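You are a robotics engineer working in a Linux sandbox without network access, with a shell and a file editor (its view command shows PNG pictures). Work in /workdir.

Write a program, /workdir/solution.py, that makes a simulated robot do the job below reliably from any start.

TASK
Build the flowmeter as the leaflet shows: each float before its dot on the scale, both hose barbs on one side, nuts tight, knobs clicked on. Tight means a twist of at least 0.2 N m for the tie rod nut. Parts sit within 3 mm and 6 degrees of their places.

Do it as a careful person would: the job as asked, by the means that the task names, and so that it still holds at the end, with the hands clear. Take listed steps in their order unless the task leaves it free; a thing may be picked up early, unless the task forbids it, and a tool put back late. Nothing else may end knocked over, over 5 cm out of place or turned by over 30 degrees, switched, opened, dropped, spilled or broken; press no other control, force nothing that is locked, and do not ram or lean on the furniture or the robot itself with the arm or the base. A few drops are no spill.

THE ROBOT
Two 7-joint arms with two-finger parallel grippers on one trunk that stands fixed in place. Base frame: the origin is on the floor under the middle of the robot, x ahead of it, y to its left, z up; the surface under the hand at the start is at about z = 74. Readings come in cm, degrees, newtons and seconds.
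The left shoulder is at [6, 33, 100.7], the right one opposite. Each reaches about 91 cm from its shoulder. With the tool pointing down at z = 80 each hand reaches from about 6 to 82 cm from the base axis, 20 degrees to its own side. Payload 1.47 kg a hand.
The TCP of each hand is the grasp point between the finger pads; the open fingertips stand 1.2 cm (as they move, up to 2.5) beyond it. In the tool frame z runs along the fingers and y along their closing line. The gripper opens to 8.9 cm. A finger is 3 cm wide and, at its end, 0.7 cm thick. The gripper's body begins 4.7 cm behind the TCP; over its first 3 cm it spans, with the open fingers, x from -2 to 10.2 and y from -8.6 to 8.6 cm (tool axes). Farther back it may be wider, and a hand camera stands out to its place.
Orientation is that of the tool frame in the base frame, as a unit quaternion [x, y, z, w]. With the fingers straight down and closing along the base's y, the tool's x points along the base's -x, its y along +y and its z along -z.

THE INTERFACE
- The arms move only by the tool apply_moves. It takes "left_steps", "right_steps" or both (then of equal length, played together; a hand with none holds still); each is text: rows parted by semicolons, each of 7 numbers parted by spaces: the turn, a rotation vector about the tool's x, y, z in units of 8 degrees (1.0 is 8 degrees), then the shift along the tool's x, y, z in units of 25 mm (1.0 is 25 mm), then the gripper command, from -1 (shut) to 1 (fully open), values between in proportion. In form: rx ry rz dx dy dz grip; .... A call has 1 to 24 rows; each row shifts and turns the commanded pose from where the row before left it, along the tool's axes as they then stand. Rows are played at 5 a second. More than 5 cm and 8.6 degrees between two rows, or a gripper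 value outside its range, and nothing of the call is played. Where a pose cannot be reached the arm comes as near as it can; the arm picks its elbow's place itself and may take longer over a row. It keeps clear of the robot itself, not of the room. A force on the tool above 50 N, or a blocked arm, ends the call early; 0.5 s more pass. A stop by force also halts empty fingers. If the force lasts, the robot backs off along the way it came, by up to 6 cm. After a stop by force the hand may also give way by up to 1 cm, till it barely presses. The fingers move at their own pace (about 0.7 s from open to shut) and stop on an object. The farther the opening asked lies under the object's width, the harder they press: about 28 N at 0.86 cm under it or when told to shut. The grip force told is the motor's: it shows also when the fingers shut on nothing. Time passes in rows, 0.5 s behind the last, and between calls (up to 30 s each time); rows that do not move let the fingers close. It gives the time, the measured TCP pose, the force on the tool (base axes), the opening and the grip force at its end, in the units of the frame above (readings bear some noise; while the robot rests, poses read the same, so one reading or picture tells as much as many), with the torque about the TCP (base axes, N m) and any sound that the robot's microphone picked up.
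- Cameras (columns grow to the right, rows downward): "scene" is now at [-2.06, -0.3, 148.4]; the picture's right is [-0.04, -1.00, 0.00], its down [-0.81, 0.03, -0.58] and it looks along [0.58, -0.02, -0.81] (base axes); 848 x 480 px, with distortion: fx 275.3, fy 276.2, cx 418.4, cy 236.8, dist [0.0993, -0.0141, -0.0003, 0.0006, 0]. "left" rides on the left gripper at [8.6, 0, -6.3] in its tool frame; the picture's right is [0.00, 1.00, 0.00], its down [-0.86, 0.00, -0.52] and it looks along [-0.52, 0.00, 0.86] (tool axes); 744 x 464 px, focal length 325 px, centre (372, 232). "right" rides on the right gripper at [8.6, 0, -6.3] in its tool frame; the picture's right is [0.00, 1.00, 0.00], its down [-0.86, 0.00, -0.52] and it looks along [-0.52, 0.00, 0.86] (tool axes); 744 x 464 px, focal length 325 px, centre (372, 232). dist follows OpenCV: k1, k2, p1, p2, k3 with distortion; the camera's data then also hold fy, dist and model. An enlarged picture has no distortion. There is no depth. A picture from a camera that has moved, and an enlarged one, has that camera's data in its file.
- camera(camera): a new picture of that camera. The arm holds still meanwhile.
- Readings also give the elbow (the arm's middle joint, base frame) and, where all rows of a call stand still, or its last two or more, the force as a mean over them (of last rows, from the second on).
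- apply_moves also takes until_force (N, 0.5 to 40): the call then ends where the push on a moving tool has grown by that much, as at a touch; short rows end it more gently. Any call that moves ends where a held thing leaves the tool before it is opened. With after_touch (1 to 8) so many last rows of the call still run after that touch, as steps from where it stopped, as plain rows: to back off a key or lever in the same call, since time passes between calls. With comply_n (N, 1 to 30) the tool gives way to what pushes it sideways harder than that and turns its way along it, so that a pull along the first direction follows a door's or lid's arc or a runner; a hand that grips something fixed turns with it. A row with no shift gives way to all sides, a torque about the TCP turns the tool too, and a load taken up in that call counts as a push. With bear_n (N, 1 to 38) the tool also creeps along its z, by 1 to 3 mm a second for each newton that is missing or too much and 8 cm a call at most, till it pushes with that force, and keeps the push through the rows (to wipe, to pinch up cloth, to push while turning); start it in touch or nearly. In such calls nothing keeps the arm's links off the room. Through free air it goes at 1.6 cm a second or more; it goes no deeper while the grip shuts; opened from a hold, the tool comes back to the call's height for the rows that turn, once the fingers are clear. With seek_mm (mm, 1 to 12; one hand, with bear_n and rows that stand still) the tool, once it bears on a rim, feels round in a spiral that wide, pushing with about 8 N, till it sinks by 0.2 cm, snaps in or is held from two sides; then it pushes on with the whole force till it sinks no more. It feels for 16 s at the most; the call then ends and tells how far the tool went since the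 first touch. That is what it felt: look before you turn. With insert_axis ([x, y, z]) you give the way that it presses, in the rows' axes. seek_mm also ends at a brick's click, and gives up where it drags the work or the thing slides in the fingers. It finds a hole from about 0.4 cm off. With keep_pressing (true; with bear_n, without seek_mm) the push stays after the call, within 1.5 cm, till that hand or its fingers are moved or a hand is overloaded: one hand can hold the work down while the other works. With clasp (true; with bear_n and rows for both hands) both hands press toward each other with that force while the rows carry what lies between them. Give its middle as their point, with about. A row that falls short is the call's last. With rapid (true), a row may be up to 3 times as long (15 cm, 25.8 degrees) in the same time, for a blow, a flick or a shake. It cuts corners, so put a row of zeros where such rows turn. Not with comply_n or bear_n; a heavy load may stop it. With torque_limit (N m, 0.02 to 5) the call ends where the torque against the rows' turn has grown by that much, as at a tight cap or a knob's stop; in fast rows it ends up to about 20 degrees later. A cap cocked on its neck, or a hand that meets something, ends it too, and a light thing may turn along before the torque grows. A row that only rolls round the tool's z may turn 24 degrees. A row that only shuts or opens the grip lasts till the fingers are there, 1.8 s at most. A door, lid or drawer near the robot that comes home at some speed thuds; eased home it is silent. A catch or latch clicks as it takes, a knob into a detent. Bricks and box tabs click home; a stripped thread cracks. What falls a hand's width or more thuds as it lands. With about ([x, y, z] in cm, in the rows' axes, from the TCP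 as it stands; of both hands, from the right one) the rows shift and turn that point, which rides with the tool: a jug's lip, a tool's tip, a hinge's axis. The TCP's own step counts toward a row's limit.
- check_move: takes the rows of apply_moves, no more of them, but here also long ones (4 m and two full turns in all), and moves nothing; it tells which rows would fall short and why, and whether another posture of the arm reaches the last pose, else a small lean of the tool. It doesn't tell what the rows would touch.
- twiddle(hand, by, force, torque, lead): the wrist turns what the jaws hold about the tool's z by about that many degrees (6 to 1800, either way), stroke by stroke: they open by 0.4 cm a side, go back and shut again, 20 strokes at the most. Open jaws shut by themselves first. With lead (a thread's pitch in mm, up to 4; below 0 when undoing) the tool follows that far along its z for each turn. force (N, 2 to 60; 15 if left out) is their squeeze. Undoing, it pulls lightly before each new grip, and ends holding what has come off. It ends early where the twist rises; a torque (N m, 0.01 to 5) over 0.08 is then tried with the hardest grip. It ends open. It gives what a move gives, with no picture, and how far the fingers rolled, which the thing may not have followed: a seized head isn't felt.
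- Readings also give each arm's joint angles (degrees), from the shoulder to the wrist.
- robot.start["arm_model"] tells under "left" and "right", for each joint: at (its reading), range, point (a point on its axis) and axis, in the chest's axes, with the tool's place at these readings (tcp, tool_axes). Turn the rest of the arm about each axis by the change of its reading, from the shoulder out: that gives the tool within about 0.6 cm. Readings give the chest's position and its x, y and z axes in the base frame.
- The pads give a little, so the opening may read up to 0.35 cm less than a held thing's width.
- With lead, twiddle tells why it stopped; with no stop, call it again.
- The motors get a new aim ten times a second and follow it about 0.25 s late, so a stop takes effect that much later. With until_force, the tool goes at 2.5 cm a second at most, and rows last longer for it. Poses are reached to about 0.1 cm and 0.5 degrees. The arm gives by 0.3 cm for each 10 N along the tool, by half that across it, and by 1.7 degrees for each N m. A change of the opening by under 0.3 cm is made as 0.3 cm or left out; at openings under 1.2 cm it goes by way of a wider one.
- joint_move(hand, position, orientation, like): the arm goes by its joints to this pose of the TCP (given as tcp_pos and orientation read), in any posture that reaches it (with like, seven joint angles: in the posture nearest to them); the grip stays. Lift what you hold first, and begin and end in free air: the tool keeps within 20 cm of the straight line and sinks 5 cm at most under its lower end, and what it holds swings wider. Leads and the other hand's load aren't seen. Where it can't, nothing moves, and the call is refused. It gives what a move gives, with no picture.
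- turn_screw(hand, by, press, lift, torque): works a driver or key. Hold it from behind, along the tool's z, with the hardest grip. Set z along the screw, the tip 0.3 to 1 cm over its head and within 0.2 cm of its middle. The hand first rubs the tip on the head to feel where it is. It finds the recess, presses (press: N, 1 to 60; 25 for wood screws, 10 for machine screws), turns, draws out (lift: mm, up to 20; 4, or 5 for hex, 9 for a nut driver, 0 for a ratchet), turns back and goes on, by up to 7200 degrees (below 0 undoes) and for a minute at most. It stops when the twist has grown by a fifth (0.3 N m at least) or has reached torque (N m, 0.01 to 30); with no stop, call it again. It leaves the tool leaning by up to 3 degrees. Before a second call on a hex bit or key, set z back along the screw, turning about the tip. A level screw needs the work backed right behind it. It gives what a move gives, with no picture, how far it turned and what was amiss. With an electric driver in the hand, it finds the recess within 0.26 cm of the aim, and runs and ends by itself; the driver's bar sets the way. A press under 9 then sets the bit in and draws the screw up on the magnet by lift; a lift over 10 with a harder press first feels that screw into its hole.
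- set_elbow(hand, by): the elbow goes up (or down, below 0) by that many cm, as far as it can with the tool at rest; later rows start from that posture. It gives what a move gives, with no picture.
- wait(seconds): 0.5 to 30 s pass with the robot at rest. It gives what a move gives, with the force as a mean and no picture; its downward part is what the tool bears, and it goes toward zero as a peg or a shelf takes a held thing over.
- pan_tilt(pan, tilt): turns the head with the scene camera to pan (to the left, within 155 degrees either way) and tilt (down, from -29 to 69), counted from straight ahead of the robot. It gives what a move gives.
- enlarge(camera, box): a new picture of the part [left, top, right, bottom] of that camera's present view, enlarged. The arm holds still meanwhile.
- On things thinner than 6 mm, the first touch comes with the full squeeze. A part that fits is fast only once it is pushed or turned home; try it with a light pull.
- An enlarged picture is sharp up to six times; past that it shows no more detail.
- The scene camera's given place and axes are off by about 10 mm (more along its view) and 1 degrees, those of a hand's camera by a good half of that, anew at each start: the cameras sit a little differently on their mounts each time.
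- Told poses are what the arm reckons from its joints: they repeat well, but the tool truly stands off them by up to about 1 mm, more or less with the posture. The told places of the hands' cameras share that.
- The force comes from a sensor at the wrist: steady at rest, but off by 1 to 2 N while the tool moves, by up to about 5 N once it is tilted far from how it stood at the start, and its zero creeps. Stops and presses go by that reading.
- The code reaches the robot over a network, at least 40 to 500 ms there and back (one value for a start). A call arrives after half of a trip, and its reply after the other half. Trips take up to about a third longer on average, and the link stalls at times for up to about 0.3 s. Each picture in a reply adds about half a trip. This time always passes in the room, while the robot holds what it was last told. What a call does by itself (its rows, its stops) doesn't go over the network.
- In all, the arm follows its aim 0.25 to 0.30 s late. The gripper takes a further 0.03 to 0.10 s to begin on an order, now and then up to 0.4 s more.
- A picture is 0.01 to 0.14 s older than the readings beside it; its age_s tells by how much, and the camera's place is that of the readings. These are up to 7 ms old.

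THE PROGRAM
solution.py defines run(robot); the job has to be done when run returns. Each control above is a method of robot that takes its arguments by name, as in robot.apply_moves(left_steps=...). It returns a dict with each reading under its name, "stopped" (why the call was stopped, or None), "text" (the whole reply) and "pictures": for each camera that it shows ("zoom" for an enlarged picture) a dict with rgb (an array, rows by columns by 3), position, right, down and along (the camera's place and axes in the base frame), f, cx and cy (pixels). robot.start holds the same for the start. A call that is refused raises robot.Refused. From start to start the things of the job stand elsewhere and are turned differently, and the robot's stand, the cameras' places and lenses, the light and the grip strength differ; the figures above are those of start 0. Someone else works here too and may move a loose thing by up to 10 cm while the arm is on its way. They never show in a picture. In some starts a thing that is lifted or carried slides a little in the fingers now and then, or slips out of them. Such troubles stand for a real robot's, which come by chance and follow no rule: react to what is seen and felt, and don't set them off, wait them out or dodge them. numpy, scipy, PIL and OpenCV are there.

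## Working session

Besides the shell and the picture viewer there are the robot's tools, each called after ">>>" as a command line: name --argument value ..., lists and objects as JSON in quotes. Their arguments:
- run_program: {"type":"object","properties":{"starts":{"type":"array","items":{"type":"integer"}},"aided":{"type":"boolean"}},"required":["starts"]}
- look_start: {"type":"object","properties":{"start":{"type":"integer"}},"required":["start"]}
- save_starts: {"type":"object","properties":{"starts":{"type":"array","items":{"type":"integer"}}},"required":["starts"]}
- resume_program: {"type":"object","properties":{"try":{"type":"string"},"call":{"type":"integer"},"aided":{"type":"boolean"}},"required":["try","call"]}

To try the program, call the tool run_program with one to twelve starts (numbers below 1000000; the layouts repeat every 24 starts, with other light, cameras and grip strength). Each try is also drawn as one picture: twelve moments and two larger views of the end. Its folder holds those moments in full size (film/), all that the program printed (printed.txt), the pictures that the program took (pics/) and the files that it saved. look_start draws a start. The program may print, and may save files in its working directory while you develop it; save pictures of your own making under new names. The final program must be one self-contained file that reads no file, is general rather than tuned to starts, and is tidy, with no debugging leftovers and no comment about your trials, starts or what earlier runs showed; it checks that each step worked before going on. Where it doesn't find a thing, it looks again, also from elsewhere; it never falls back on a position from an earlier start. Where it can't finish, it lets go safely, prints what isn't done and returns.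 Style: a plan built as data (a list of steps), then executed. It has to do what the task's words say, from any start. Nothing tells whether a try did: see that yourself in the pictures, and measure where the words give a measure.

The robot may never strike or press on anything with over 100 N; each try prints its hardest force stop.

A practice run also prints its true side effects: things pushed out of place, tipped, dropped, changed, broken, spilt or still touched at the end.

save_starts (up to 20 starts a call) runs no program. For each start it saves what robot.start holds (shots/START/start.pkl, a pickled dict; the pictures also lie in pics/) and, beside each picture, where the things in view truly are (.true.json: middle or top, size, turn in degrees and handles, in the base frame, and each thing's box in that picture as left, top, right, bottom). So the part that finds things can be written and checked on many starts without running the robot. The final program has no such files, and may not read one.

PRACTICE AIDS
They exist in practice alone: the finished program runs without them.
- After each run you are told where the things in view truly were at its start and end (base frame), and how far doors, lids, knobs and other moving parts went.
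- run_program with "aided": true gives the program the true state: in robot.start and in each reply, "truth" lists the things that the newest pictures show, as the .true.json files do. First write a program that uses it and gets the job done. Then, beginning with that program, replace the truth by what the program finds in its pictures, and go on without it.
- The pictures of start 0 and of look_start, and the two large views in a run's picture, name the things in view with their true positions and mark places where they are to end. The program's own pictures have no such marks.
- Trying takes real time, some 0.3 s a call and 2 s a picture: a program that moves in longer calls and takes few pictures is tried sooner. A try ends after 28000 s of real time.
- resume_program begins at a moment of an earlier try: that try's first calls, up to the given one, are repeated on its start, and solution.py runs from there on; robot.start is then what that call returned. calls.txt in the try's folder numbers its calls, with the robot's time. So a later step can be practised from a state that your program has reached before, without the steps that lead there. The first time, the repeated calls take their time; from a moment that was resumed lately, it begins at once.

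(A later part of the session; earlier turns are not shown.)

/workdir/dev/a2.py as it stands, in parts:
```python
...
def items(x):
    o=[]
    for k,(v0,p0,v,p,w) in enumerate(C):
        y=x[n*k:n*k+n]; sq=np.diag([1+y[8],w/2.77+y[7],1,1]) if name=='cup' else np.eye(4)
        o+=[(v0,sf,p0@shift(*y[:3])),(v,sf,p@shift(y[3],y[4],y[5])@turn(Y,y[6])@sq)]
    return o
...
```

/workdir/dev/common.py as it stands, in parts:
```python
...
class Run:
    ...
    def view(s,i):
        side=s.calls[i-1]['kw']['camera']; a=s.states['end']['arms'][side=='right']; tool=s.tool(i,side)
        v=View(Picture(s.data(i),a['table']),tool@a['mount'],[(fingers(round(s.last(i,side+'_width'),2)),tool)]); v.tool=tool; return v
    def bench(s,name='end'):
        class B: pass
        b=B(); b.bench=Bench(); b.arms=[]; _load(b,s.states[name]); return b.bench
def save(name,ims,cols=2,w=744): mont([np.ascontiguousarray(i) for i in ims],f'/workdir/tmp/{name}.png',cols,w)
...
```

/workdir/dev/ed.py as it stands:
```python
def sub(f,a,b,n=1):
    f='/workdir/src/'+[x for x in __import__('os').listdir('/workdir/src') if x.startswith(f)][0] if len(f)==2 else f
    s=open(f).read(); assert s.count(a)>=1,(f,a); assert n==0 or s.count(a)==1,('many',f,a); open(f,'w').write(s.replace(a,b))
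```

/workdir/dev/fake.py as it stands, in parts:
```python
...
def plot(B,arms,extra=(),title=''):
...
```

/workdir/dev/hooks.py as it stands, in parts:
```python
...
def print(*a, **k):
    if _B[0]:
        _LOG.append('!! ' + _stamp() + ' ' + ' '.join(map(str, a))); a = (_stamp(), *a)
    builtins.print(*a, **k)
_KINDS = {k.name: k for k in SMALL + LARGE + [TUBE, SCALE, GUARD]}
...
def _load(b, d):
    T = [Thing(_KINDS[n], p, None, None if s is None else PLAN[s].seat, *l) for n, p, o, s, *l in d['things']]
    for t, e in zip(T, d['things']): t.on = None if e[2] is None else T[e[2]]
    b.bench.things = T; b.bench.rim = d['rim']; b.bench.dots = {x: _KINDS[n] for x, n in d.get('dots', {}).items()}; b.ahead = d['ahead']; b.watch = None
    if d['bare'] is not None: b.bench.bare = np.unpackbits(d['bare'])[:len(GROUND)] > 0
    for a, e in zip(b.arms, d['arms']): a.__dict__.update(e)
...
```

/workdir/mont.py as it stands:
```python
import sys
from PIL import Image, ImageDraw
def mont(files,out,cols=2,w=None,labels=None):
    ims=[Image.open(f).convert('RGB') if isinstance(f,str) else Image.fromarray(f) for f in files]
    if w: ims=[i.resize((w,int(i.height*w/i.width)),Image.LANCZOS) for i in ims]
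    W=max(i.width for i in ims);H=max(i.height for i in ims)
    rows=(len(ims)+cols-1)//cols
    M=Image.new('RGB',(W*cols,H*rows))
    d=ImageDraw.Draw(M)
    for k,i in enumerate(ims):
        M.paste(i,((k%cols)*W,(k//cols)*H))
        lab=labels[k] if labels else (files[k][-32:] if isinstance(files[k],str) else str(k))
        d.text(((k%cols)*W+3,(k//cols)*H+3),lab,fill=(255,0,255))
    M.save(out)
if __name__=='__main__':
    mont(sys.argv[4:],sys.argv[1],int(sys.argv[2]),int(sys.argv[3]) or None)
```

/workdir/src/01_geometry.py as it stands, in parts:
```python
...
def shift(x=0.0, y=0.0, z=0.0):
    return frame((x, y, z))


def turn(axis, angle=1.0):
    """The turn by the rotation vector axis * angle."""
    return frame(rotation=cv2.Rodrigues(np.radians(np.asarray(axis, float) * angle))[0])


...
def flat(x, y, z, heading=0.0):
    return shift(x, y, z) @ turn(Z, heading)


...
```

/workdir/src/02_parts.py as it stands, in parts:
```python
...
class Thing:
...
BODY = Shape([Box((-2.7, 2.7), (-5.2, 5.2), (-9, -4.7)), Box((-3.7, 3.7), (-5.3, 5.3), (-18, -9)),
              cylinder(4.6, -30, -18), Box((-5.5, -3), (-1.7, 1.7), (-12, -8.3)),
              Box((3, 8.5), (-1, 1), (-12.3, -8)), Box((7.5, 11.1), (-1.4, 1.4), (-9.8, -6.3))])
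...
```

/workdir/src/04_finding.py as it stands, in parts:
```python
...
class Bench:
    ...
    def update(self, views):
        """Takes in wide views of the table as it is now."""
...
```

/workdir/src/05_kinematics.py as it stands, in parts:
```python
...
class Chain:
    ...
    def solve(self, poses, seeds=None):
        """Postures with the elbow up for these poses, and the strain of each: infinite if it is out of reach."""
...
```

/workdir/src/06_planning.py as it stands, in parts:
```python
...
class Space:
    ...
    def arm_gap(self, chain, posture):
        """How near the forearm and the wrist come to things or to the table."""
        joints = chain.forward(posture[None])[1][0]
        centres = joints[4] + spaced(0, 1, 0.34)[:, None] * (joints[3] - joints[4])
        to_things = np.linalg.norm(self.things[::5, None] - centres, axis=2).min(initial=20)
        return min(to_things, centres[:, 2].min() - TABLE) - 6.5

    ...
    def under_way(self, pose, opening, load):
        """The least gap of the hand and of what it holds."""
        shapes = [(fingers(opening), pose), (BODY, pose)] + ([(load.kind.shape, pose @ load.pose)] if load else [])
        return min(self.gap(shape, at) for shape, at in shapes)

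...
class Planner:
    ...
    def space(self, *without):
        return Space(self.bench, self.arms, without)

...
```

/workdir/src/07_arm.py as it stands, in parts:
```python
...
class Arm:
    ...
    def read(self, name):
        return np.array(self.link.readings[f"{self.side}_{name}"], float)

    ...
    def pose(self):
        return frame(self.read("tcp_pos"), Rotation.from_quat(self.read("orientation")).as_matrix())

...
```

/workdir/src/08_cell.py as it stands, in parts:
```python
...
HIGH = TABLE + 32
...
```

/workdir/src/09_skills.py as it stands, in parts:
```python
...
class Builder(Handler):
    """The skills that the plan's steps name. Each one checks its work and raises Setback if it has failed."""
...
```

```bash
cd /workdir && cat runs/017_start20/log.txt | head -40; ls runs/017_start20; cat dev/common.py
```

```text
== look round  call 0  t 0 cpu 0
   [6 5s] locate leaflet sup 0.65/353 sup 0.39/358 sup 0.35/361 1
   [6 5s] locate rack sup 0.35/604 sup 0.57/632 sup 0.83/626 sup 0.56/600 1
   [6 5s] locate base sup 0.72/1289 -1.17
   [6 5s] locate stand sup 0.84/768 1.22
   [6 5s] locate valve block sup 0.78/646 -1.33
!! [7 9s] look round: there is no free way for the hand
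!! [9 17s] look round: there is no free way for the hand
!! [9 17s] look round: there is no free way for the hand
!! [9 17s] look round: there is no free way for the hand
!! [9 17s] look round: there is no free way for the hand
!! [9 17s] FAILED look round
== base within reach  call 9  t 17 cpu 5
== seal cup 1  call 9  t 17 cpu 5
!! [9 17s] seal cup 1: there is no free way for the hand
!! [9 17s] seal cup 1: there is no free way for the hand
!! [9 17s] seal cup 1: there is no free way for the hand
!! [9 17s] seal cup 1: there is no free way for the hand
!! [9 17s] seal cup 1: there is no free way for the hand
!! [9 17s] FAILED seal cup 1
== seal cup 2  call 9  t 17 cpu 8
!! [9 17s] seal cup 2: there is no free way for the hand
!! [9 17s] seal cup 2: there is no free way for the hand
!! [9 17s] seal cup 2: there is no free way for the hand
!! [9 17s] seal cup 2: there is no free way for the hand
!! [9 17s] seal cup 2: there is no free way for the hand
!! [9 17s] FAILED seal cup 2
== seal cup 3  call 9  t 17 cpu 11
!! [9 17s] seal cup 3: there is no free way for the hand
!! [9 17s] seal cup 3: there is no free way for the hand
!! [9 17s] seal cup 3: there is no free way for the hand
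!! [9 17s] seal cup 3: there is no free way for the hand
!! [9 17s] seal cup 3: there is no free way for the hand
!! [9 17s] FAILED seal cup 3
== tube guard  call 9  t 17 cpu 14
!! [9 17s] tube guard: there is no free way for the hand
!! [9 17s] tube guard: there is no free way for the hand
!! [9 17s] tube guard: there is no free way for the hand
!! [9 17s] tube guard: there is no free way for the hand
!! [9 17s] tube guard: there is no free way for the hand
calls.txt
film
film.png
log.txt
pics
printed.txt
rec.pkl
solution.py
import sys,pickle,glob,json,time,os
sys.path.insert(0,'/workdir')
from mont import mont
for f in sorted(glob.glob('/workdir/src/[0-9]*.py')):
    exec(compile(open(f).read(),f,'exec'))
exec(compile(open('/workdir/dev/hooks.py').read(),'/workdir/dev/hooks.py','exec')); RESUME=FIRST=LAST=None; SKIP=[]
np.set_printoptions(precision=3,suppress=True,linewidth=160)
def draw(view,items,col=(255,0,255),im=None):
    im=view.picture.rgb.copy() if im is None else im
    for shape,pose in items:
        _,px,n=view.outline(shape,pose,spacing=4)
        for u in px: cv2.circle(im,(int(round(u[0]*16)),int(round(u[1]*16))),10,col,-1,cv2.LINE_AA,4)
    return im
PAL=np.zeros((256,3),np.uint8)
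for c,v in ((TAN,(190,160,120)),(GREY,(120,120,130)),(DARK,(30,30,30)),(WHITE,(255,255,255)),(GREEN,(0,200,0)),(BLUE,(0,60,255)),(RED,(255,0,0)),(GOLD,(255,220,0))): PAL[c]=v
PAL[0]=(120,0,120)
def toolpose(st,h): return frame(st[h+'_tcp_pos'],Rotation.from_quat(st[h+'_orientation']).as_matrix())
def shot(n): return pickle.load(open(f'/workdir/shots/{n}/start.pkl','rb'))
def truth(n):
    t=json.load(open(f'/workdir/shots/{n}/pics/000_scene.true.json')); return t['things'] if isinstance(t,dict) else t
def geofit(items,G,x,sp,fixed=(),reaches=(8,6,4,3,3,2.5,2,2),gs=.15):
    """items(x) -> [(view, shapefn, pose)]"""
    keys=[k for k in G if k not in fixed]; nx=len(x); x=np.array(x,float)
    from scipy.spatial import cKDTree
    for reach in reaches:
        M=[]
        for v,sf,p in items(x):
            s=sf(G);eye=carry(inverse(p),v.eye); step=max(5/v.scale(carry(p,s.middle)),s.radius/100)
            pts,px,n=v.outline(s,p); off,cl=v.nearest_edges(px,n,reach)
            idx=cKDTree(s.edges(eye,step)[0]).query(pts)[1]
            M.append((eye,step,idx,n,(px*n).sum(1)+off,cl,pts))
        def res(x,g=None):
            return np.concatenate([(v.project(carry(p,pts if g is None else sf(g).edges(e,st)[0][idx]))*n).sum(1)-fo for (v,sf,p),(e,st,idx,n,fo,cl,pts) in zip(items(x),M)])
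        r=res(x); J=np.column_stack([(res(x+1e-4*e)-r)/1e-4 for e in np.eye(nx)]+[(res(x,{**G,k:G[k]+1e-7})-r)/1e-7 for k in keys]); cl=np.concatenate([m[5] for m in M]); d=np.zeros(J.shape[1])
        P=np.r_[np.array(sp,float)**-2,np.ones(len(keys))/gs**2]
        for _ in range(8):
            W=J.T*cl/(1+((r+J@d)/(.3*reach))**2)**2/4; d=-np.linalg.solve(W@J+np.diag(P),W@r+P*np.r_[x,np.zeros(len(keys))])
        x=x+d[:nx]; G={**G,**{k:G[k]+e for k,e in zip(keys,d[nx:])}}
    print({k:round(float(v),3) for k,v in G.items()},'med',np.median(abs(r)))
    return G,x
class Run:
    def __init__(s,pre):
        s.dir=sorted(glob.glob('/workdir/runs/'+pre+'*/rec.pkl'))[0][:-8]; s.r=pickle.load(open(s.dir+'/rec.pkl','rb')); s.calls=s.r['calls']; s.states=s.r['states']
        files=[f for f in sorted(glob.glob(s.dir+'/pics/*.png')) if not os.path.basename(f).startswith('000_')]
        s.files={}; k=0
        for i,c in enumerate(s.calls,1):
            if c['control'] in('camera','enlarge'): s.files[i]=files[k] if k<len(files) else None; k+=1
    def last(s,i,key):
        for c in s.calls[:i][::-1]:
            if key in c['reply']: return c['reply'][key]
        return s.r['start'][key]
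    def data(s,i):
        c=s.calls[i-1]; p=dict(list(c['reply']['pictures'].values())[0]); p['rgb']=cv2.imread(s.files[i])[...,::-1]
        if int(p['rgb'].astype(np.int64).sum())!=p['sum']: print('picture differs',i,s.files[i])
        return p
    def tool(s,i,side): return frame(s.last(i,side+'_tcp_pos'),Rotation.from_quat(s.last(i,side+'_orientation')).as_matrix())
    def view(s,i):
        side=s.calls[i-1]['kw']['camera']; a=s.states['end']['arms'][side=='right']; tool=s.tool(i,side)
        v=View(Picture(s.data(i),a['table']),tool@a['mount'],[(fingers(round(s.last(i,side+'_width'),2)),tool)]); v.tool=tool; return v
    def bench(s,name='end'):
        class B: pass
        b=B(); b.bench=Bench(); b.arms=[]; _load(b,s.states[name]); return b.bench
def save(name,ims,cols=2,w=744): mont([np.ascontiguousarray(i) for i in ims],f'/workdir/tmp/{name}.png',cols,w)
def state(R,i):
    class B: pass
    b=B(); b.bench=Bench(); b.arms=[]; s=R.calls[i-1]['state']; _load(b,s); b.loads=[l and Thing(_KINDS[l[0]],l[1]) for l in s['loads']]; return b
def over(R,i,j=None,crop=None):
    """picture of call i with the state known at picture call j"""
    v=R.view(i); b=state(R,j or i); side=R.calls[i-1]['kw']['camera']; im=draw(v,placed(b.bench.things),(0,255,255)); l=b.loads[side=='right']
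    if l: im=draw(v,[(l.kind.shape,v.tool@l.pose)],(255,0,255),im)
    return im
import re
class Still:
    def __init__(s,R,c,b):
        s.side=R.calls[c-1]['kw']['camera']; s.pose=R.tool(c,s.side); s.width=R.last(c,s.side+'_width'); s.load=b.loads[s.side=='right']
def holds(pre,kind=''):
    for d in sorted(glob.glob('/workdir/runs/'+pre+'*')):
        R=Run(os.path.basename(d)); seen=set()
        for m in re.finditer(r'\[(\d+) \d+s\] hold (.*?) sup',open(d+'/log.txt').read()):
            c=int(m[1])
            if c not in seen and re.search(kind,m[2]): seen.add(c); yield R,c
```

```bash
cd /workdir && grep -n '^==\|^!!' runs/017_start13/log.txt | cut -c1-170
```

```text
1:== look round  call 0  t 0 cpu 0
7:== base within reach  call 23  t 52 cpu 19
12:== seal cup 1  call 35  t 78 cpu 22
17:!! [42 92s] DROP seal cup share 0.75 at [55.79 -5.88 14.46] in base [-2.94  0.97 14.44]
18:!! [44 99s] seal cup 1: the held thing left the tool
28:== seal cup 2  call 62  t 136 cpu 33
31:!! [69 159s] seal cup 2: the seal cup is not where it was
38:!! [81 187s] DROP seal cup share 0.45 at [ 64.85 -45.78  27.47] in base [-7.11 41.68 27.41]
40:!! [83 194s] seal cup 2: the held thing left the tool
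53:== seal cup 3  call 122  t 262 cpu 59
55:!! [124 290s] seal cup 3: there is no way to move the seal cup
59:!! [186 436s] seal cup 3: no seal cup is to be found
63:!! [250 598s] seal cup 3: no seal cup is to be found
64:!! [300 722s] seal cup 3: no seal cup is to be found
65:!! [347 853s] seal cup 3: no seal cup is to be found
66:!! [347 853s] FAILED seal cup 3
67:== flow tube 1  call 349  t 865 cpu 242
73:!! [357 880s] DROP flow tube share 0.57 at [55.46  6.85  1.5 ] in base [ -4.12 -11.66   1.43]
74:!! [359 885s] flow tube 1: the held thing left the tool
96:== flow tube 2  call 414  t 998 cpu 270
102:!! [424 1021s] DROP flow tube share 0.26 at [60.82 18.71  1.52] in base [-10.93 -22.81   1.47]
103:!! [426 1025s] flow tube 2: the held thing left the tool
117:!! [481 1180s] flow tube 2: there is no way to move the flow tube
141:== float 1  call 542  t 1292 cpu 345
148:!! [556 1326s] float 1: the fingers met something on their way down to the blue float
156:!! [572 1355s] DROP blue float share 0.47 at [55.99  3.43  6.32] in base [-4.38 -8.2   6.33]
157:!! [574 1359s] float 1: the held thing left the tool
184:== float 2  call 639  t 1490 cpu 380
189:!! [648 1504s] DROP red float share 0.14 at [35.52 20.1   2.19] in base [ 13.94 -27.24   2.15]
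190:!! [650 1508s] float 2: the held thing left the tool
201:== float stop 1  call 673  t 1550 cpu 386
205:!! [681 1568s] float stop 1: the float stop is not where it was
206:!! [686 1588s] float stop 1: the float stop is not where it was
217:== float stop 2  call 709  t 1633 cpu 403
218:!! [713 1643s] float stop 2: the float stop is not where it was
223:!! [721 1657s] DROP float stop share 0.41 at [62.17 25.36  1.52] in base [-13.15 -29.28   1.57]
224:!! [723 1663s] float stop 2: the held thing left the tool
225:!! [729 1680s] float stop 2: the float stop is not where it was
236:== tube guard  call 746  t 1717 cpu 415
247:== scale plate  call 777  t 1776 cpu 419
280:!! [882 1944s] scale plate: the scale plate does not go in
309:!! [984 2096s] scale plate: the scale plate does not go in
339:!! [1086 2248s] scale plate: the scale plate does not go in
369:!! [1185 2399s] scale plate: the scale plate does not go in
398:!! [1286 2549s] scale plate: the scale plate does not go in
399:!! [1286 2549s] FAILED scale plate
402:== valve block  call 1294  t 2565 cpu 490
412:== nut 1  call 1316  t 2606 cpu 494
417:!! [1327 2627s] DROP nut share 0.17 at [ 51.17 -27.45   2.9 ] in base [ 4.11 21.83  2.92]
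418:!! [1329 2630s] nut 1: the held thing left the tool
433:!! [1355 2691s] nut 1: the nut has not become tight
438:!! [1362 2701s] nut 1: the fingers did not close on the nut
443:!! [1371 2714s] nut 1: the fingers did not close on the nut
448:!! [1380 2727s] nut 1: the fingers did not close on the nut
449:!! [1380 2727s] FAILED nut 1
450:== nut 2  call 1384  t 2738 cpu 507
455:!! [1392 2752s] nut 2: the fingers did not close on the nut
460:!! [1400 2763s] nut 2: the fingers did not close on the nut
465:!! [1408 2776s] nut 2: the fingers did not close on the nut
470:!! [1416 2788s] nut 2: the fingers did not close on the nut
475:!! [1424 2803s] nut 2: the fingers did not close on the nut
476:!! [1424 2803s] FAILED nut 2
477:== knob 1  call 1427  t 2812 cpu 515
495:== knob 2  call 1453  t 2852 cpu 520
500:!! [1462 2867s] DROP knob share 0.33 at [48.14  4.59  8.65] in base [  3.44 -10.35   8.64]
501:!! [1464 2870s] knob 2: the held thing left the tool
523:== knob 3  call 1497  t 2921 cpu 530
524:!! [1497 2921s] knob 3: there is no way to get at the knob
525:!! [1497 2921s] knob 3: there is no way to get at the knob
526:!! [1497 2921s] knob 3: there is no way to get at the knob
527:!! [1497 2921s] knob 3: there is no way to get at the knob
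528:!! [1497 2921s] knob 3: there is no way to get at the knob
529:!! [1497 2921s] FAILED knob 3
530:== stand back  call 1498  t 2942 cpu 546
531:!! [1498 2942s] failed: ['seal cup 3', 'scale plate', 'nut 1', 'nut 2', 'knob 3']
532:!! [1498 2942s] END cpu 546
```

```bash
cd /workdir && cat dev/fake.py; cat runs/017_start20/calls.txt | cut -c1-200; cat dev/ed.py
```

```text
exec(open('/workdir/dev/common.py').read())
KINDS={k.name:k for k in SMALL+LARGE}
class FakeArm:
    def __init__(s,S,h):
        s.side=h; s.chain=Chain(S['arm_model'][h],frame(S['chest position'],np.array(S['chest axes']).T)); s.posture=np.array([0,10,0,100,0,80,0.]); s.aim=s.chain.forward(s.posture[None])[0][0]; s.parked=True; s.load=None
def layout(n):
    L,rim=pickle.load(open('/workdir/tmp/benches.pkl','rb'))[n]; B=Bench(); B.rim=rim; B.bare=B.inland(GROUND)>0
    for name,p in L:
        k=KINDS[name]; t=Thing(k,p)
        if k.colour and any(o.kind.colour and np.linalg.norm(o.middle-t.middle)<2 for o in B.things): continue
        B.things+=[t]+[Thing(h,p@q,t) for h,q in k.holds]
    S=shot(n); return B,[FakeArm(S,h) for h in('left','right')]
def plot(B,arms,extra=(),title=''):
    s=4; im=np.full((100*s,150*s,3),255,np.uint8); P=lambda p:np.round(np.stack([(75-p[...,1])*s,(90-p[...,0])*s],-1)).astype(np.int32)
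    for u in P(GROUND[B.inland(GROUND)>0]): cv2.circle(im,tuple(map(int,u)),2,(235,225,200),-1)
    for a in arms:
        for r in(62,66): cv2.circle(im,tuple(map(int,P(a.chain.shoulder))),r*s,(200,200,255),1)
        cv2.circle(im,tuple(map(int,P(a.chain.shoulder))),10*s,(100,100,100),1)
    for t in B.things:
        col=tuple(map(int,PAL[t.kind.colour])) if t.kind.colour not in(0,WHITE) else (120,120,120)
        for h in t.kind.shape.hulls: cv2.polylines(im,[cv2.convexHull(P(carry(t.pose,h)))],True,col,1,cv2.LINE_AA)
    for sh,p,col in extra:
        for h in sh.hulls: cv2.polylines(im,[cv2.convexHull(P(carry(p,h)))],True,col,1,cv2.LINE_AA)
    cv2.putText(im,title,(5,40),0,.7,(0,0,0),1); return im
1 0.1 s camera
2 2.2 s apply_moves
3 2.4 s enlarge
4 2.9 s camera
5 5.0 s apply_moves
6 5.2 s enlarge
7 9.2 s set_elbow
8 14.9 s apply_moves
9 17.1 s apply_moves
def sub(f,a,b,n=1):
    f='/workdir/src/'+[x for x in __import__('os').listdir('/workdir/src') if x.startswith(f)][0] if len(f)==2 else f
    s=open(f).read(); assert s.count(a)>=1,(f,a); assert n==0 or s.count(a)==1,('many',f,a); open(f,'w').write(s.replace(a,b))
```

```bash
cd /workdir && cat >> dev/fake.py <<'EOF'
class FakeRobot:
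    class Refused(Exception): pass
    def __init__(s,start): s.start=start
def cell_at(R,call,st='end'):
    """a Builder with the readings after that call and the state named (or that of a picture call)"""
    S=dict(R.r['start']); b=Builder(FakeRobot(S))
    for c in R.calls[:call]: b.link.readings.update(c['reply'])
    full=R.states['end']; _load(b,full)
    if st!='end':
        d=R.states[st] if isinstance(st,str) else R.calls[st-1]['state']; bare=b.bench.bare; _load(b,d); b.bench.bare=bare
        for a,l in zip(b.arms,d['loads']): a.load=l and Thing(_KINDS[l[0]],l[1])
    for a in b.arms: a.aim=a.pose
    return b
EOF
cat > tmp/a.py <<'EOF'
exec(open('/workdir/dev/fake.py').read())
R=Run('017_start20')
for i,c in enumerate(R.calls,1): print(i,c['control'],{k:str(v)[:30] for k,v in c['kw'].items()},[ (s,c['reply'].get(s+'_tcp_pos'),c['reply'].get(s+'_joint angles')) for s in('left','right')] if i>5 else '')
b=cell_at(R,9); print(b.ahead,[a.parked for a in b.arms])
sp=b.planner.space()
for a in b.arms:
    print(a.side,a.pose[:3,3],a.posture,sp.under_way(a.pose,a.opening,None),sp.arm_gap(a.chain,a.posture))
    bearing=b.ahead+80*np.sign(a.chain.shoulder[1]); spot=flat(*a.chain.shoulder[:2],HIGH,bearing)@shift(42)@turn(X,180)
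    print(spot[:3,3],a.chain.solve(spot),sp.under_way(spot,a.opening,None))
save('a',[plot(b.bench,b.arms,[(BODY,a.pose,(255,0,0)) for a in b.arms])],1,900)
EOF
python tmp/a.py
```

```text
1 camera {'camera': 'left'} 
2 apply_moves {'left_steps': '0.000000 0.000000 -0.000000 -0'} 
3 enlarge {'camera': 'left', 'box': '[268, 260, 521, 418]'} 
4 camera {'camera': 'right'} 
5 apply_moves {'right_steps': '0.000000 0.000000 0.000000 0.0'} 
6 enlarge {'camera': 'right', 'box': '[248, 230, 488, 379]'} [('left', None, None), ('right', None, None)]
7 set_elbow {'hand': 'right', 'by': '25'} [('left', [38.8, 5.02, 106.68], [32.7, -9.5, 7.1, 110.7, 1.3, 78.8, -140.6]), ('right', [46.77, -34.11, 105.26], [-27.9, -15.2, 23.1, 117.3, 6.1, 76.8, 173.1])]
8 apply_moves {'left_steps': '-0.000210 -0.002088 -0.990724 '} [('left', [37.4, 61.1, 106.21], [-14.8, -12.5, -24.2, 113.2, -5.0, 78.2, -27.0]), ('right', [46.77, -34.11, 105.27], [-28.0, -15.3, 23.2, 117.3, 6.1, 76.8, 173.1])]
9 apply_moves {'left_steps': '0.000016 -0.000174 -0.990726 -'} [('left', [23.19, 71.22, 106.1], [-29.4, -14.0, -32.2, 113.7, -7.3, 78.4, 6.3]), ('right', [46.77, -34.1, 105.27], [-28.0, -15.3, 23.2, 117.3, 6.1, 76.8, 173.1])]
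-14.3 [True, False]
left [ 23.19  71.22 106.1 ] [-29.4 -14.  -32.2 113.7  -7.3  78.4   6.3] 3.0 13.5
[ 23.284  71.259 106.   ] (array([[-65.705, -11.533,  -0.001, 113.903,  -0.   ,  77.633,  -0.014]]), array([0.])) 3.0
right [ 46.77 -34.1  105.27] [-28.  -15.3  23.2 117.3   6.1  76.8 173.1] 3.0 13.5
[  2.851 -74.902 106.   ] (array([[-94.297, -11.543,  -0.   , 113.918,  -0.003,  77.63 ,   0.005]]), array([0.])) 3.0
```

View /workdir/tmp/a.png

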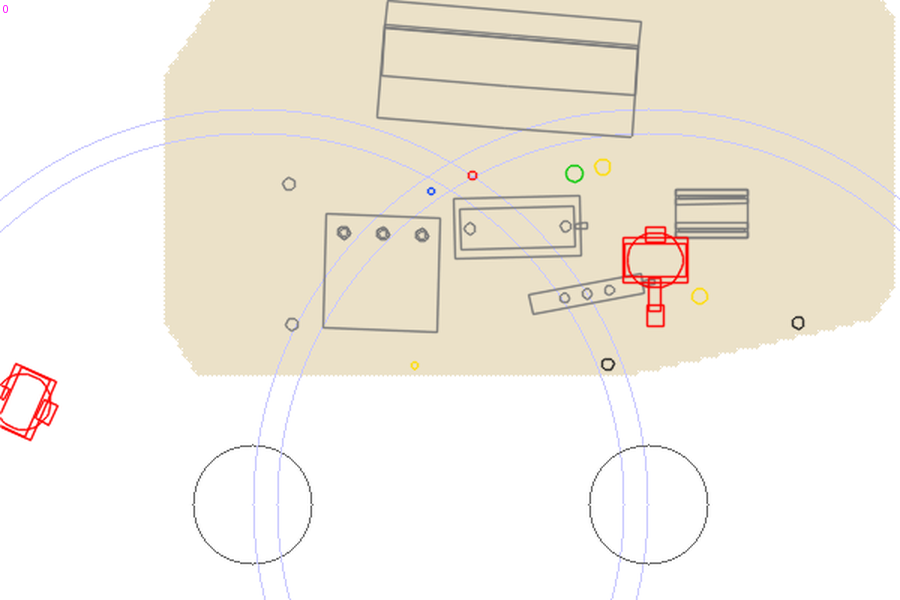

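```bash
cd /workdir && grep -n -m1 -B28 'no free way' runs/017_start11/log.txt | cut -c1-220; python - <<'EOF'
import pickle
S=pickle.load(open('/workdir/shots/0/start.pkl','rb')); print(S['arm_model']['left']['range'],S['arm_model']['right']['range'])
EOF
```

```text
71-   [155 377s] study flow tube sup 0.23/258 [41.19 17.59 73.71] 76 TRUTH [([54.1, 19.6, 79.3], 0), ([63.1, 37.1, 80.7], 0), ([63.0, 30.6, 80.7], 0)]
72-   [184 460s] refit rack sup 0.82/599 [ 0.04 -0.07  0.01] rot [ 0.3 -0.2 -0. ]
73-   [185 460s] inspect flow tube sup 0.87/509 [ 0.01 -0.04  0.06] rot [-0.3  0.1  0. ]
74-   [185 460s] plan left flow tube cost 1.7 lean 0/0 pick [63.12 37.03 86.  ] hdg -16/-79 hold [ 0.    0.   10.37] to [53.61  3.61 87.03]
75-   [188 467s] grip flow tube 1.92 27.6 [ 0.3 -0.2  0.4]
76-   [189 470s] route 99 [np.float64(16.5), np.float64(17.4), np.float64(17.1)]
77-   [193 477s] hold flow tube sup 0.88/579 [0.07 0.02 0.06] rot [ 0.  -1.4 -0. ]
78-   [193 477s] hold flow tube sup 0.88/582 [0.06 0.02 0.09] rot [-0.  -1.6 -0. ]
79-   [193 477s] refit base sup 0.85/2228 [-0.09 -0.04  0.01] rot [-0.3  0.2 -0. ]
80-   [193 477s] mouth seal cup sup 0.97/204 [0.04 0.03 0.  ] rot [-0. -0.  0.]
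81-   [196 489s]   felt [-0.03 -0.06  0.09] [-0.4 -0.2  1.3]
82-   [199 493s] verify flow tube sup 0.87/306 [0.04 0.02 0.01] rot [ 0.2 -0.6  0. ]
83-== flow tube 2  call 199  t 493 cpu 74
84-   [201 497s] refit rack sup 0.82/495 [0.05 0.09 0.02] rot [ 0.1 -0.1  0.2]
85-   [202 497s] inspect flow tube sup 0.86/512 [-0.04 -0.08  0.03] rot [-0.4  0.3 -0. ]
86-   [202 497s] plan left flow tube cost 1.0 lean 0/0 pick [63.04 30.53 86.02] hdg -46/41 hold [ 0.    0.   10.37] to [55.71  6.73 87.05]
87-   [206 506s] grip flow tube 1.92 28.0 [0.6 0.  0.5]
88-   [207 508s] route 99 [np.float64(16.5), np.float64(17.2), np.float64(17.2)]
89-!! [207 508s] DROP flow tube share 0.83 at [54.46  9.97  6.08] in base [1.97 2.89 6.01]
90-!! [209 514s] flow tube 2: the held thing left the tool
91-   [217 529s] crossing 0.1540650454836777 [46.55  5.51 75.65]
92-   [218 529s] fallen flow tube (np.float64(0.78), 89) (np.float64(0.78), 90) (np.float64(0.78), 90) (np.float64(0.63), 93) (np.float64(0.62), 86) (np.float64(0.49), 97) (np.float64(0.49), 92) (np.float64(0.69), 90) (n
93-   [218 529s] study flow tube sup 0.78/367 [49.46  9.63 75.05] 89 TRUTH [([49.4, 9.7, 75.0], 90), ([53.6, 3.6, 81.9], 0), ([54.1, 12.2, 80.5], 0)]
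94-   [218 529s] drag flow tube right [49.46 10.53 78.49] rot [166.3  68.9  -0. ] [0.  2.8 0. ]
95-!! [225 570s] flow tube 2: there is no way to move the flow tube
96-   [236 600s] crossing 0.19451204494182786 [46.95  7.15 75.25]
97-   [237 600s] fallen flow tube (np.float64(0.57), 160) (np.float64(0.54), 160) (np.float64(0.53), 167) (np.float64(0.52), 162) (np.float64(0.48), 166) (np.float64(0.46), 160) (np.float64(0.45), 155) (np.float64(0.55),
98-   [237 600s] study flow tube sup 0.57/302 [45.94  8.4  80.7 ] 160 TRUTH [([49.7, 11.1, 75.0], 90), ([53.6, 3.6, 81.9], 0), ([55.7, 17.4, 75.6], 96)]
99:!! [237 600s] flow tube 2: there is no free way for the hand
[[-175.0, 175.0], [-116.0, 118.0], [-175.0, 175.0], [-3.0, 181.0], [-175.0, 175.0], [-95.0, 178.0], [-175.0, 175.0]] [[-175.0, 175.0], [-116.0, 118.0], [-175.0, 175.0], [-3.0, 181.0], [-175.0, 175.0], [-95.0, 178.0], [-175.0, 175.0]]
```

```bash
cd /workdir && sed -n 236,282p runs/017_start13/log.txt | cut -c1-220; grep -n -i 'scale\|guard\|base' runs/017_start13/printed.txt | tail -8 | cut -c1-250
```

```text
== tube guard  call 746  t 1717 cpu 415
   [750 1730s] refit stand sup 0.85/895 [0.15 0.25 0.03] rot [0.  0.  0.1]
   [750 1730s] plan right tube guard cost 1.4 lean 0/0 pick [ 62.15 -27.29  86.19] hdg 60/7 hold [ 2.7   0.   11.56] to [49.64 -2.86 87.77]
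   [754 1738s] grip tube guard 0.39 26.1 [ 0.4 -0.1 -0.2]
   [755 1740s] route 99 [np.float64(16.6), np.float64(26.4), np.float64(17.3)]
   [759 1748s] refit base sup 0.85/1757 [-0.21  0.01  0.05] rot [ 0.   0.1 -0.3]
   [763 1756s]   square [ 0.17  0.2  -0.01] [ 0.4 -0.2  0.2]
   [770 1765s]   lead-in [ 0.13 -0.04 -0.4 ] 1.0 [ 1.1  0.2 -0.5] [ 0.02  0.04 -0.01]
   [772 1770s]   felt [-0.03  0.02  0.02] [ 0.6 -0.3  1.2]
   [776 1776s] refit base sup 0.79/1387 [ 0.05 -0.01 -0.1 ] rot [0.1 0.2 0.1]
   [777 1776s] verify tube guard sup 0.80/150 [-0.03 -0.03  0.01] rot [ 0.2 -0.1 -0.1]
== scale plate  call 777  t 1776 cpu 419
   [780 1782s] refit stand sup 0.92/502 [ 0.04  0.01 -0.02] rot [-0.1  0.  -0.1]
   [780 1782s] plan right scale plate cost 1.4 lean 0/0 pick [ 66.97 -30.17  86.17] hdg 60/7 hold [ 2.7   0.   11.56] to [50.4  -8.18 87.73]
   [783 1788s] grip scale plate 0.39 26.2 [ 0.3 -0.3 -0.1]
   [784 1791s] route 99 [np.float64(16.7), np.float64(18.1), np.float64(17.4)]
   [787 1796s] refit base sup 0.82/1789 [-0.05  0.01  0.13] rot [-0.4 -0.1  0.1]
   [789 1803s]   square [ 0.08 -0.01  0.09] [0.7 0.  0.3]
   [795 1810s]   lead-in [ 0.21 -0.01 -0.45] 1.0 [ 0.7  0.  -0.7] [-0.01  0.11 -0.01]
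   [797 1814s]   felt [-0.16  0.02  0.58] [-0.4 -0.1  1.5]
   [801 1817s] refit base sup 0.81/1849 [-0.02  0.    0.  ] rot [ 0.  0. -0.]
   [804 1825s]   square [ 0.02  0.06 -0.03] [ 0.  -0.2  0.5]
   [808 1831s]   lead-in [ 0.28  0.01 -0.55] 1.0 [ 0.6 -0.1 -0.9] [ 0.    0.11 -0.01]
   [810 1835s]   felt [-0.17  0.03  0.6 ] [-0.2 -0.7  1.4]
   [814 1838s] refit base sup 0.81/1789 [ 0.02 -0.04  0.  ] rot [-0.1 -0.  -0.1]
   [816 1845s]   square [ 0.04 -0.    0.03] [-0.1 -0.4  0.5]
   [820 1851s]   lead-in [ 0.34  0.01 -0.49] 1.0 [ 0.6 -0.1 -1.1] [0.  0.1 0. ]
   [822 1855s]   felt [-0.14 -0.05  0.6 ] [0.2 0.  0.6]
   [826 1858s] refit base sup 0.81/1784 [ 0.03  0.   -0.01] rot [0.  0.  0.1]
   [829 1865s]   square [-0.14  0.03 -0.02] [ 0.5 -0.4  0. ]
   [833 1872s]   lead-in [ 0.15 -0.03 -0.46] 1.0 [ 0.6  0.9 -0.9] [ 0.04  0.09 -0.02]
   [835 1875s]   felt [-0.15  0.03  0.58] [-0.6  0.3  0.9]
   [839 1878s] refit base sup 0.81/1790 [ 0.01  0.03 -0.02] rot [ 0.1 -0.1  0.1]
   [842 1886s]   square [-0.1   0.03  0.  ] [ 0.1 -0.1  0.1]
   [848 1894s]   lead-in [ 0.29 -0.06 -0.52] 1.0 [ 1.1 -1.5 -1.2] [-0.05  0.06 -0.01]
   [850 1897s]   felt [-0.16  0.02  0.62] [ 0.  -0.6  1. ]
   [854 1900s] refit base sup 0.80/1850 [0.01 0.02 0.01] rot [-0.1 -0.  -0.2]
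   [859 1910s]   square [0.02 0.03 0.01] [ 0.1 -0.6  0.2]
   [865 1918s]   lead-in [ 0.22  0.   -0.46] 1.0 [ 0.2 -0.4 -0.8] [0.05 0.04 0.  ]
   [867 1922s]   felt [-0.16 -0.01  0.61] [-0.3 -0.1  1.7]
   [871 1924s] refit base sup 0.81/1817 [-0.03 -0.04 -0.  ] rot [-0.   0.1  0.1]
   [875 1933s]   square [-0.08  0.02  0.02] [ 0.1 -0.7  0.5]
   [879 1939s]   lead-in [ 0.27  0.08 -0.5 ] 1.0 [ 0.4 -0.6 -1. ] [0.08 0.07 0.  ]
   [881 1943s]   felt [-0.23 -0.02  0.64] [ 0.2 -0.3  0.7]
!! [882 1944s] scale plate: the scale plate does not go in
   [885 1945s] refit base sup 0.81/1767 [0.02 0.01 0.04] rot [-0.  -0.1 -0. ]
   [887 1952s]   square [-0.02 -0.09 -0.08] [-0.2 -0.5  0.7]
29:[984 2096s] scale plate: the scale plate does not go in
30:[1086 2248s] scale plate: the scale plate does not go in
31:[1185 2399s] scale plate: the scale plate does not go in
32:[1286 2549s] scale plate: the scale plate does not go in
33:[1286 2549s] FAILED scale plate
34:[1327 2627s] DROP nut share 0.17 at [ 51.17 -27.45   2.9 ] in base [ 4.11 21.83  2.92]
47:[1462 2867s] DROP knob share 0.33 at [48.14  4.59  8.65] in base [  3.44 -10.35   8.64]
55:[1498 2942s] failed: ['seal cup 3', 'scale plate', 'nut 1', 'nut 2', 'knob 3']
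```

```bash
cd /workdir && cat > tmp/a.py <<'EOF'
exec(open('/workdir/dev/fake.py').read())
R=Run('017_start13')
print([ (i,os.path.basename(f)) for i,f in R.files.items() if 770<i<806])
ims=[R.view(i).picture.rgb for i in (776,786,787,800,801,814) if i in R.files]
save('a',ims,2,744)
EOF
python tmp/a.py; tail -30 runs/017_start13/printed.txt | cut -c1-600
```

```text
[(776, '488_zoom.png'), (777, '490_left.png'), (780, '491_zoom.png'), (786, '494_left.png'), (787, '496_left.png'), (800, '498_left.png'), (801, '501_right.png')]
picture differs 776 /workdir/runs/017_start13/pics/488_zoom.png
picture differs 786 /workdir/runs/017_start13/pics/494_left.png
picture differs 787 /workdir/runs/017_start13/pics/496_left.png
picture differs 800 /workdir/runs/017_start13/pics/498_left.png
picture differs 801 /workdir/runs/017_start13/pics/501_right.png
picture differs 814 /workdir/runs/017_start13/pics/505_right.png
[729 1680s] float stop 2: the float stop is not where it was
[882 1944s] scale plate: the scale plate does not go in
[984 2096s] scale plate: the scale plate does not go in
[1086 2248s] scale plate: the scale plate does not go in
[1185 2399s] scale plate: the scale plate does not go in
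[1286 2549s] scale plate: the scale plate does not go in
[1286 2549s] FAILED scale plate
[1327 2627s] DROP nut share 0.17 at [ 51.17 -27.45   2.9 ] in base [ 4.11 21.83  2.92]
[1329 2630s] nut 1: the held thing left the tool
[1355 2691s] nut 1: the nut has not become tight
[1362 2701s] nut 1: the fingers did not close on the nut
[1371 2714s] nut 1: the fingers did not close on the nut
[1380 2727s] nut 1: the fingers did not close on the nut
[1380 2727s] FAILED nut 1
[1392 2752s] nut 2: the fingers did not close on the nut
[1400 2763s] nut 2: the fingers did not close on the nut
[1408 2776s] nut 2: the fingers did not close on the nut
[1416 2788s] nut 2: the fingers did not close on the nut
[1424 2803s] nut 2: the fingers did not close on the nut
[1424 2803s] FAILED nut 2
[1462 2867s] DROP knob share 0.33 at [48.14  4.59  8.65] in base [  3.44 -10.35   8.64]
[1464 2870s] knob 2: the held thing left the tool
[1497 2921s] knob 3: there is no way to get at the knob
[1497 2921s] knob 3: there is no way to get at the knob
[1497 2921s] knob 3: there is no way to get at the knob
[1497 2921s] knob 3: there is no way to get at the knob
[1497 2921s] knob 3: there is no way to get at the knob
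[1497 2921s] FAILED knob 3
[1498 2942s] failed: ['seal cup 3', 'scale plate', 'nut 1', 'nut 2', 'knob 3']
[1498 2942s] END cpu 546
```

View /workdir/tmp/a.png

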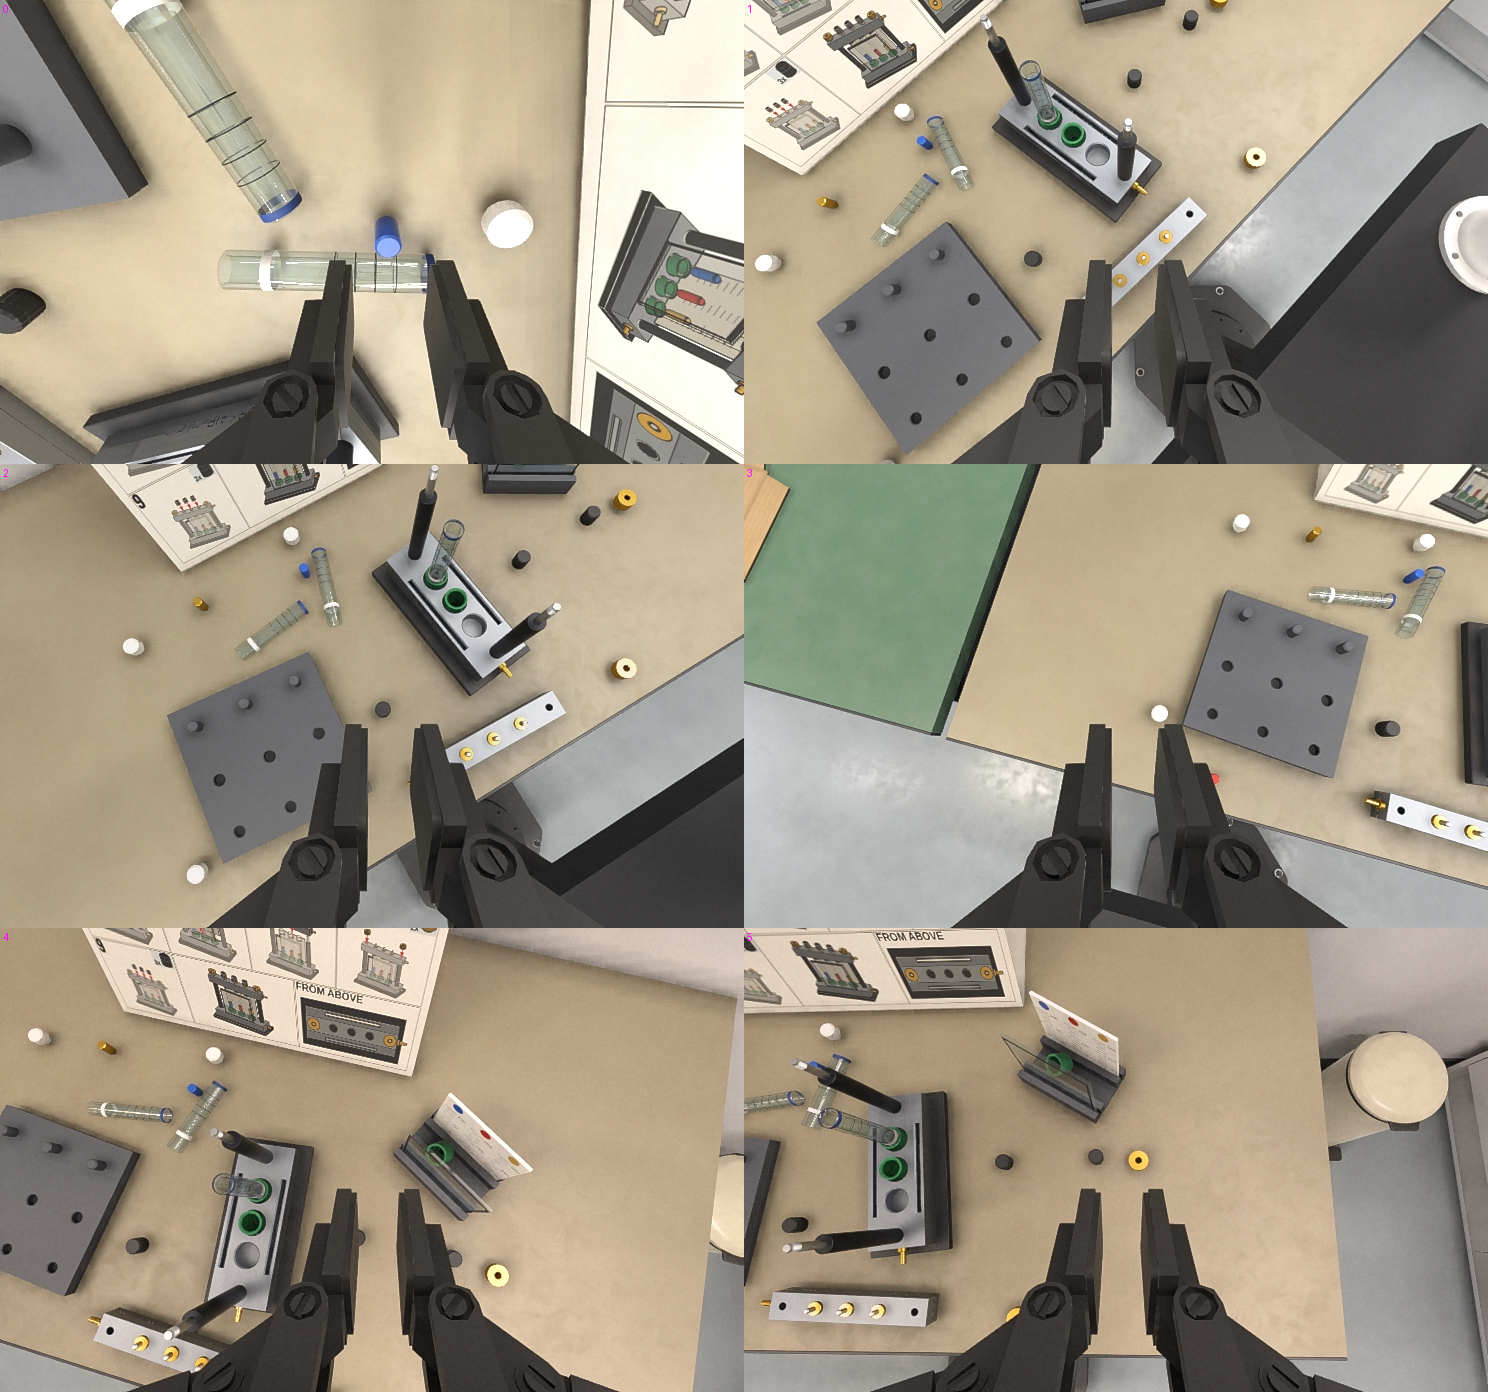

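```bash
cd /workdir && python - <<'EOF'
exec(open('dev/ed.py').read())
sub('/workdir/dev/common.py',"sorted(glob.glob(s.dir+'/pics/*.png')) if","sorted(glob.glob(s.dir+'/pics/*.png'),key=lambda f:int(os.path.basename(f).split('_')[0])) if")
EOF
ls runs/017_start13/pics | wc -l; python tmp/a.py
```

```text
748
[(776, '835_right.png'), (777, '836_right.png'), (780, '840_right.png'), (786, '846_right.png'), (787, '847_zoom.png'), (800, '860_right.png'), (801, '861_zoom.png')]
```

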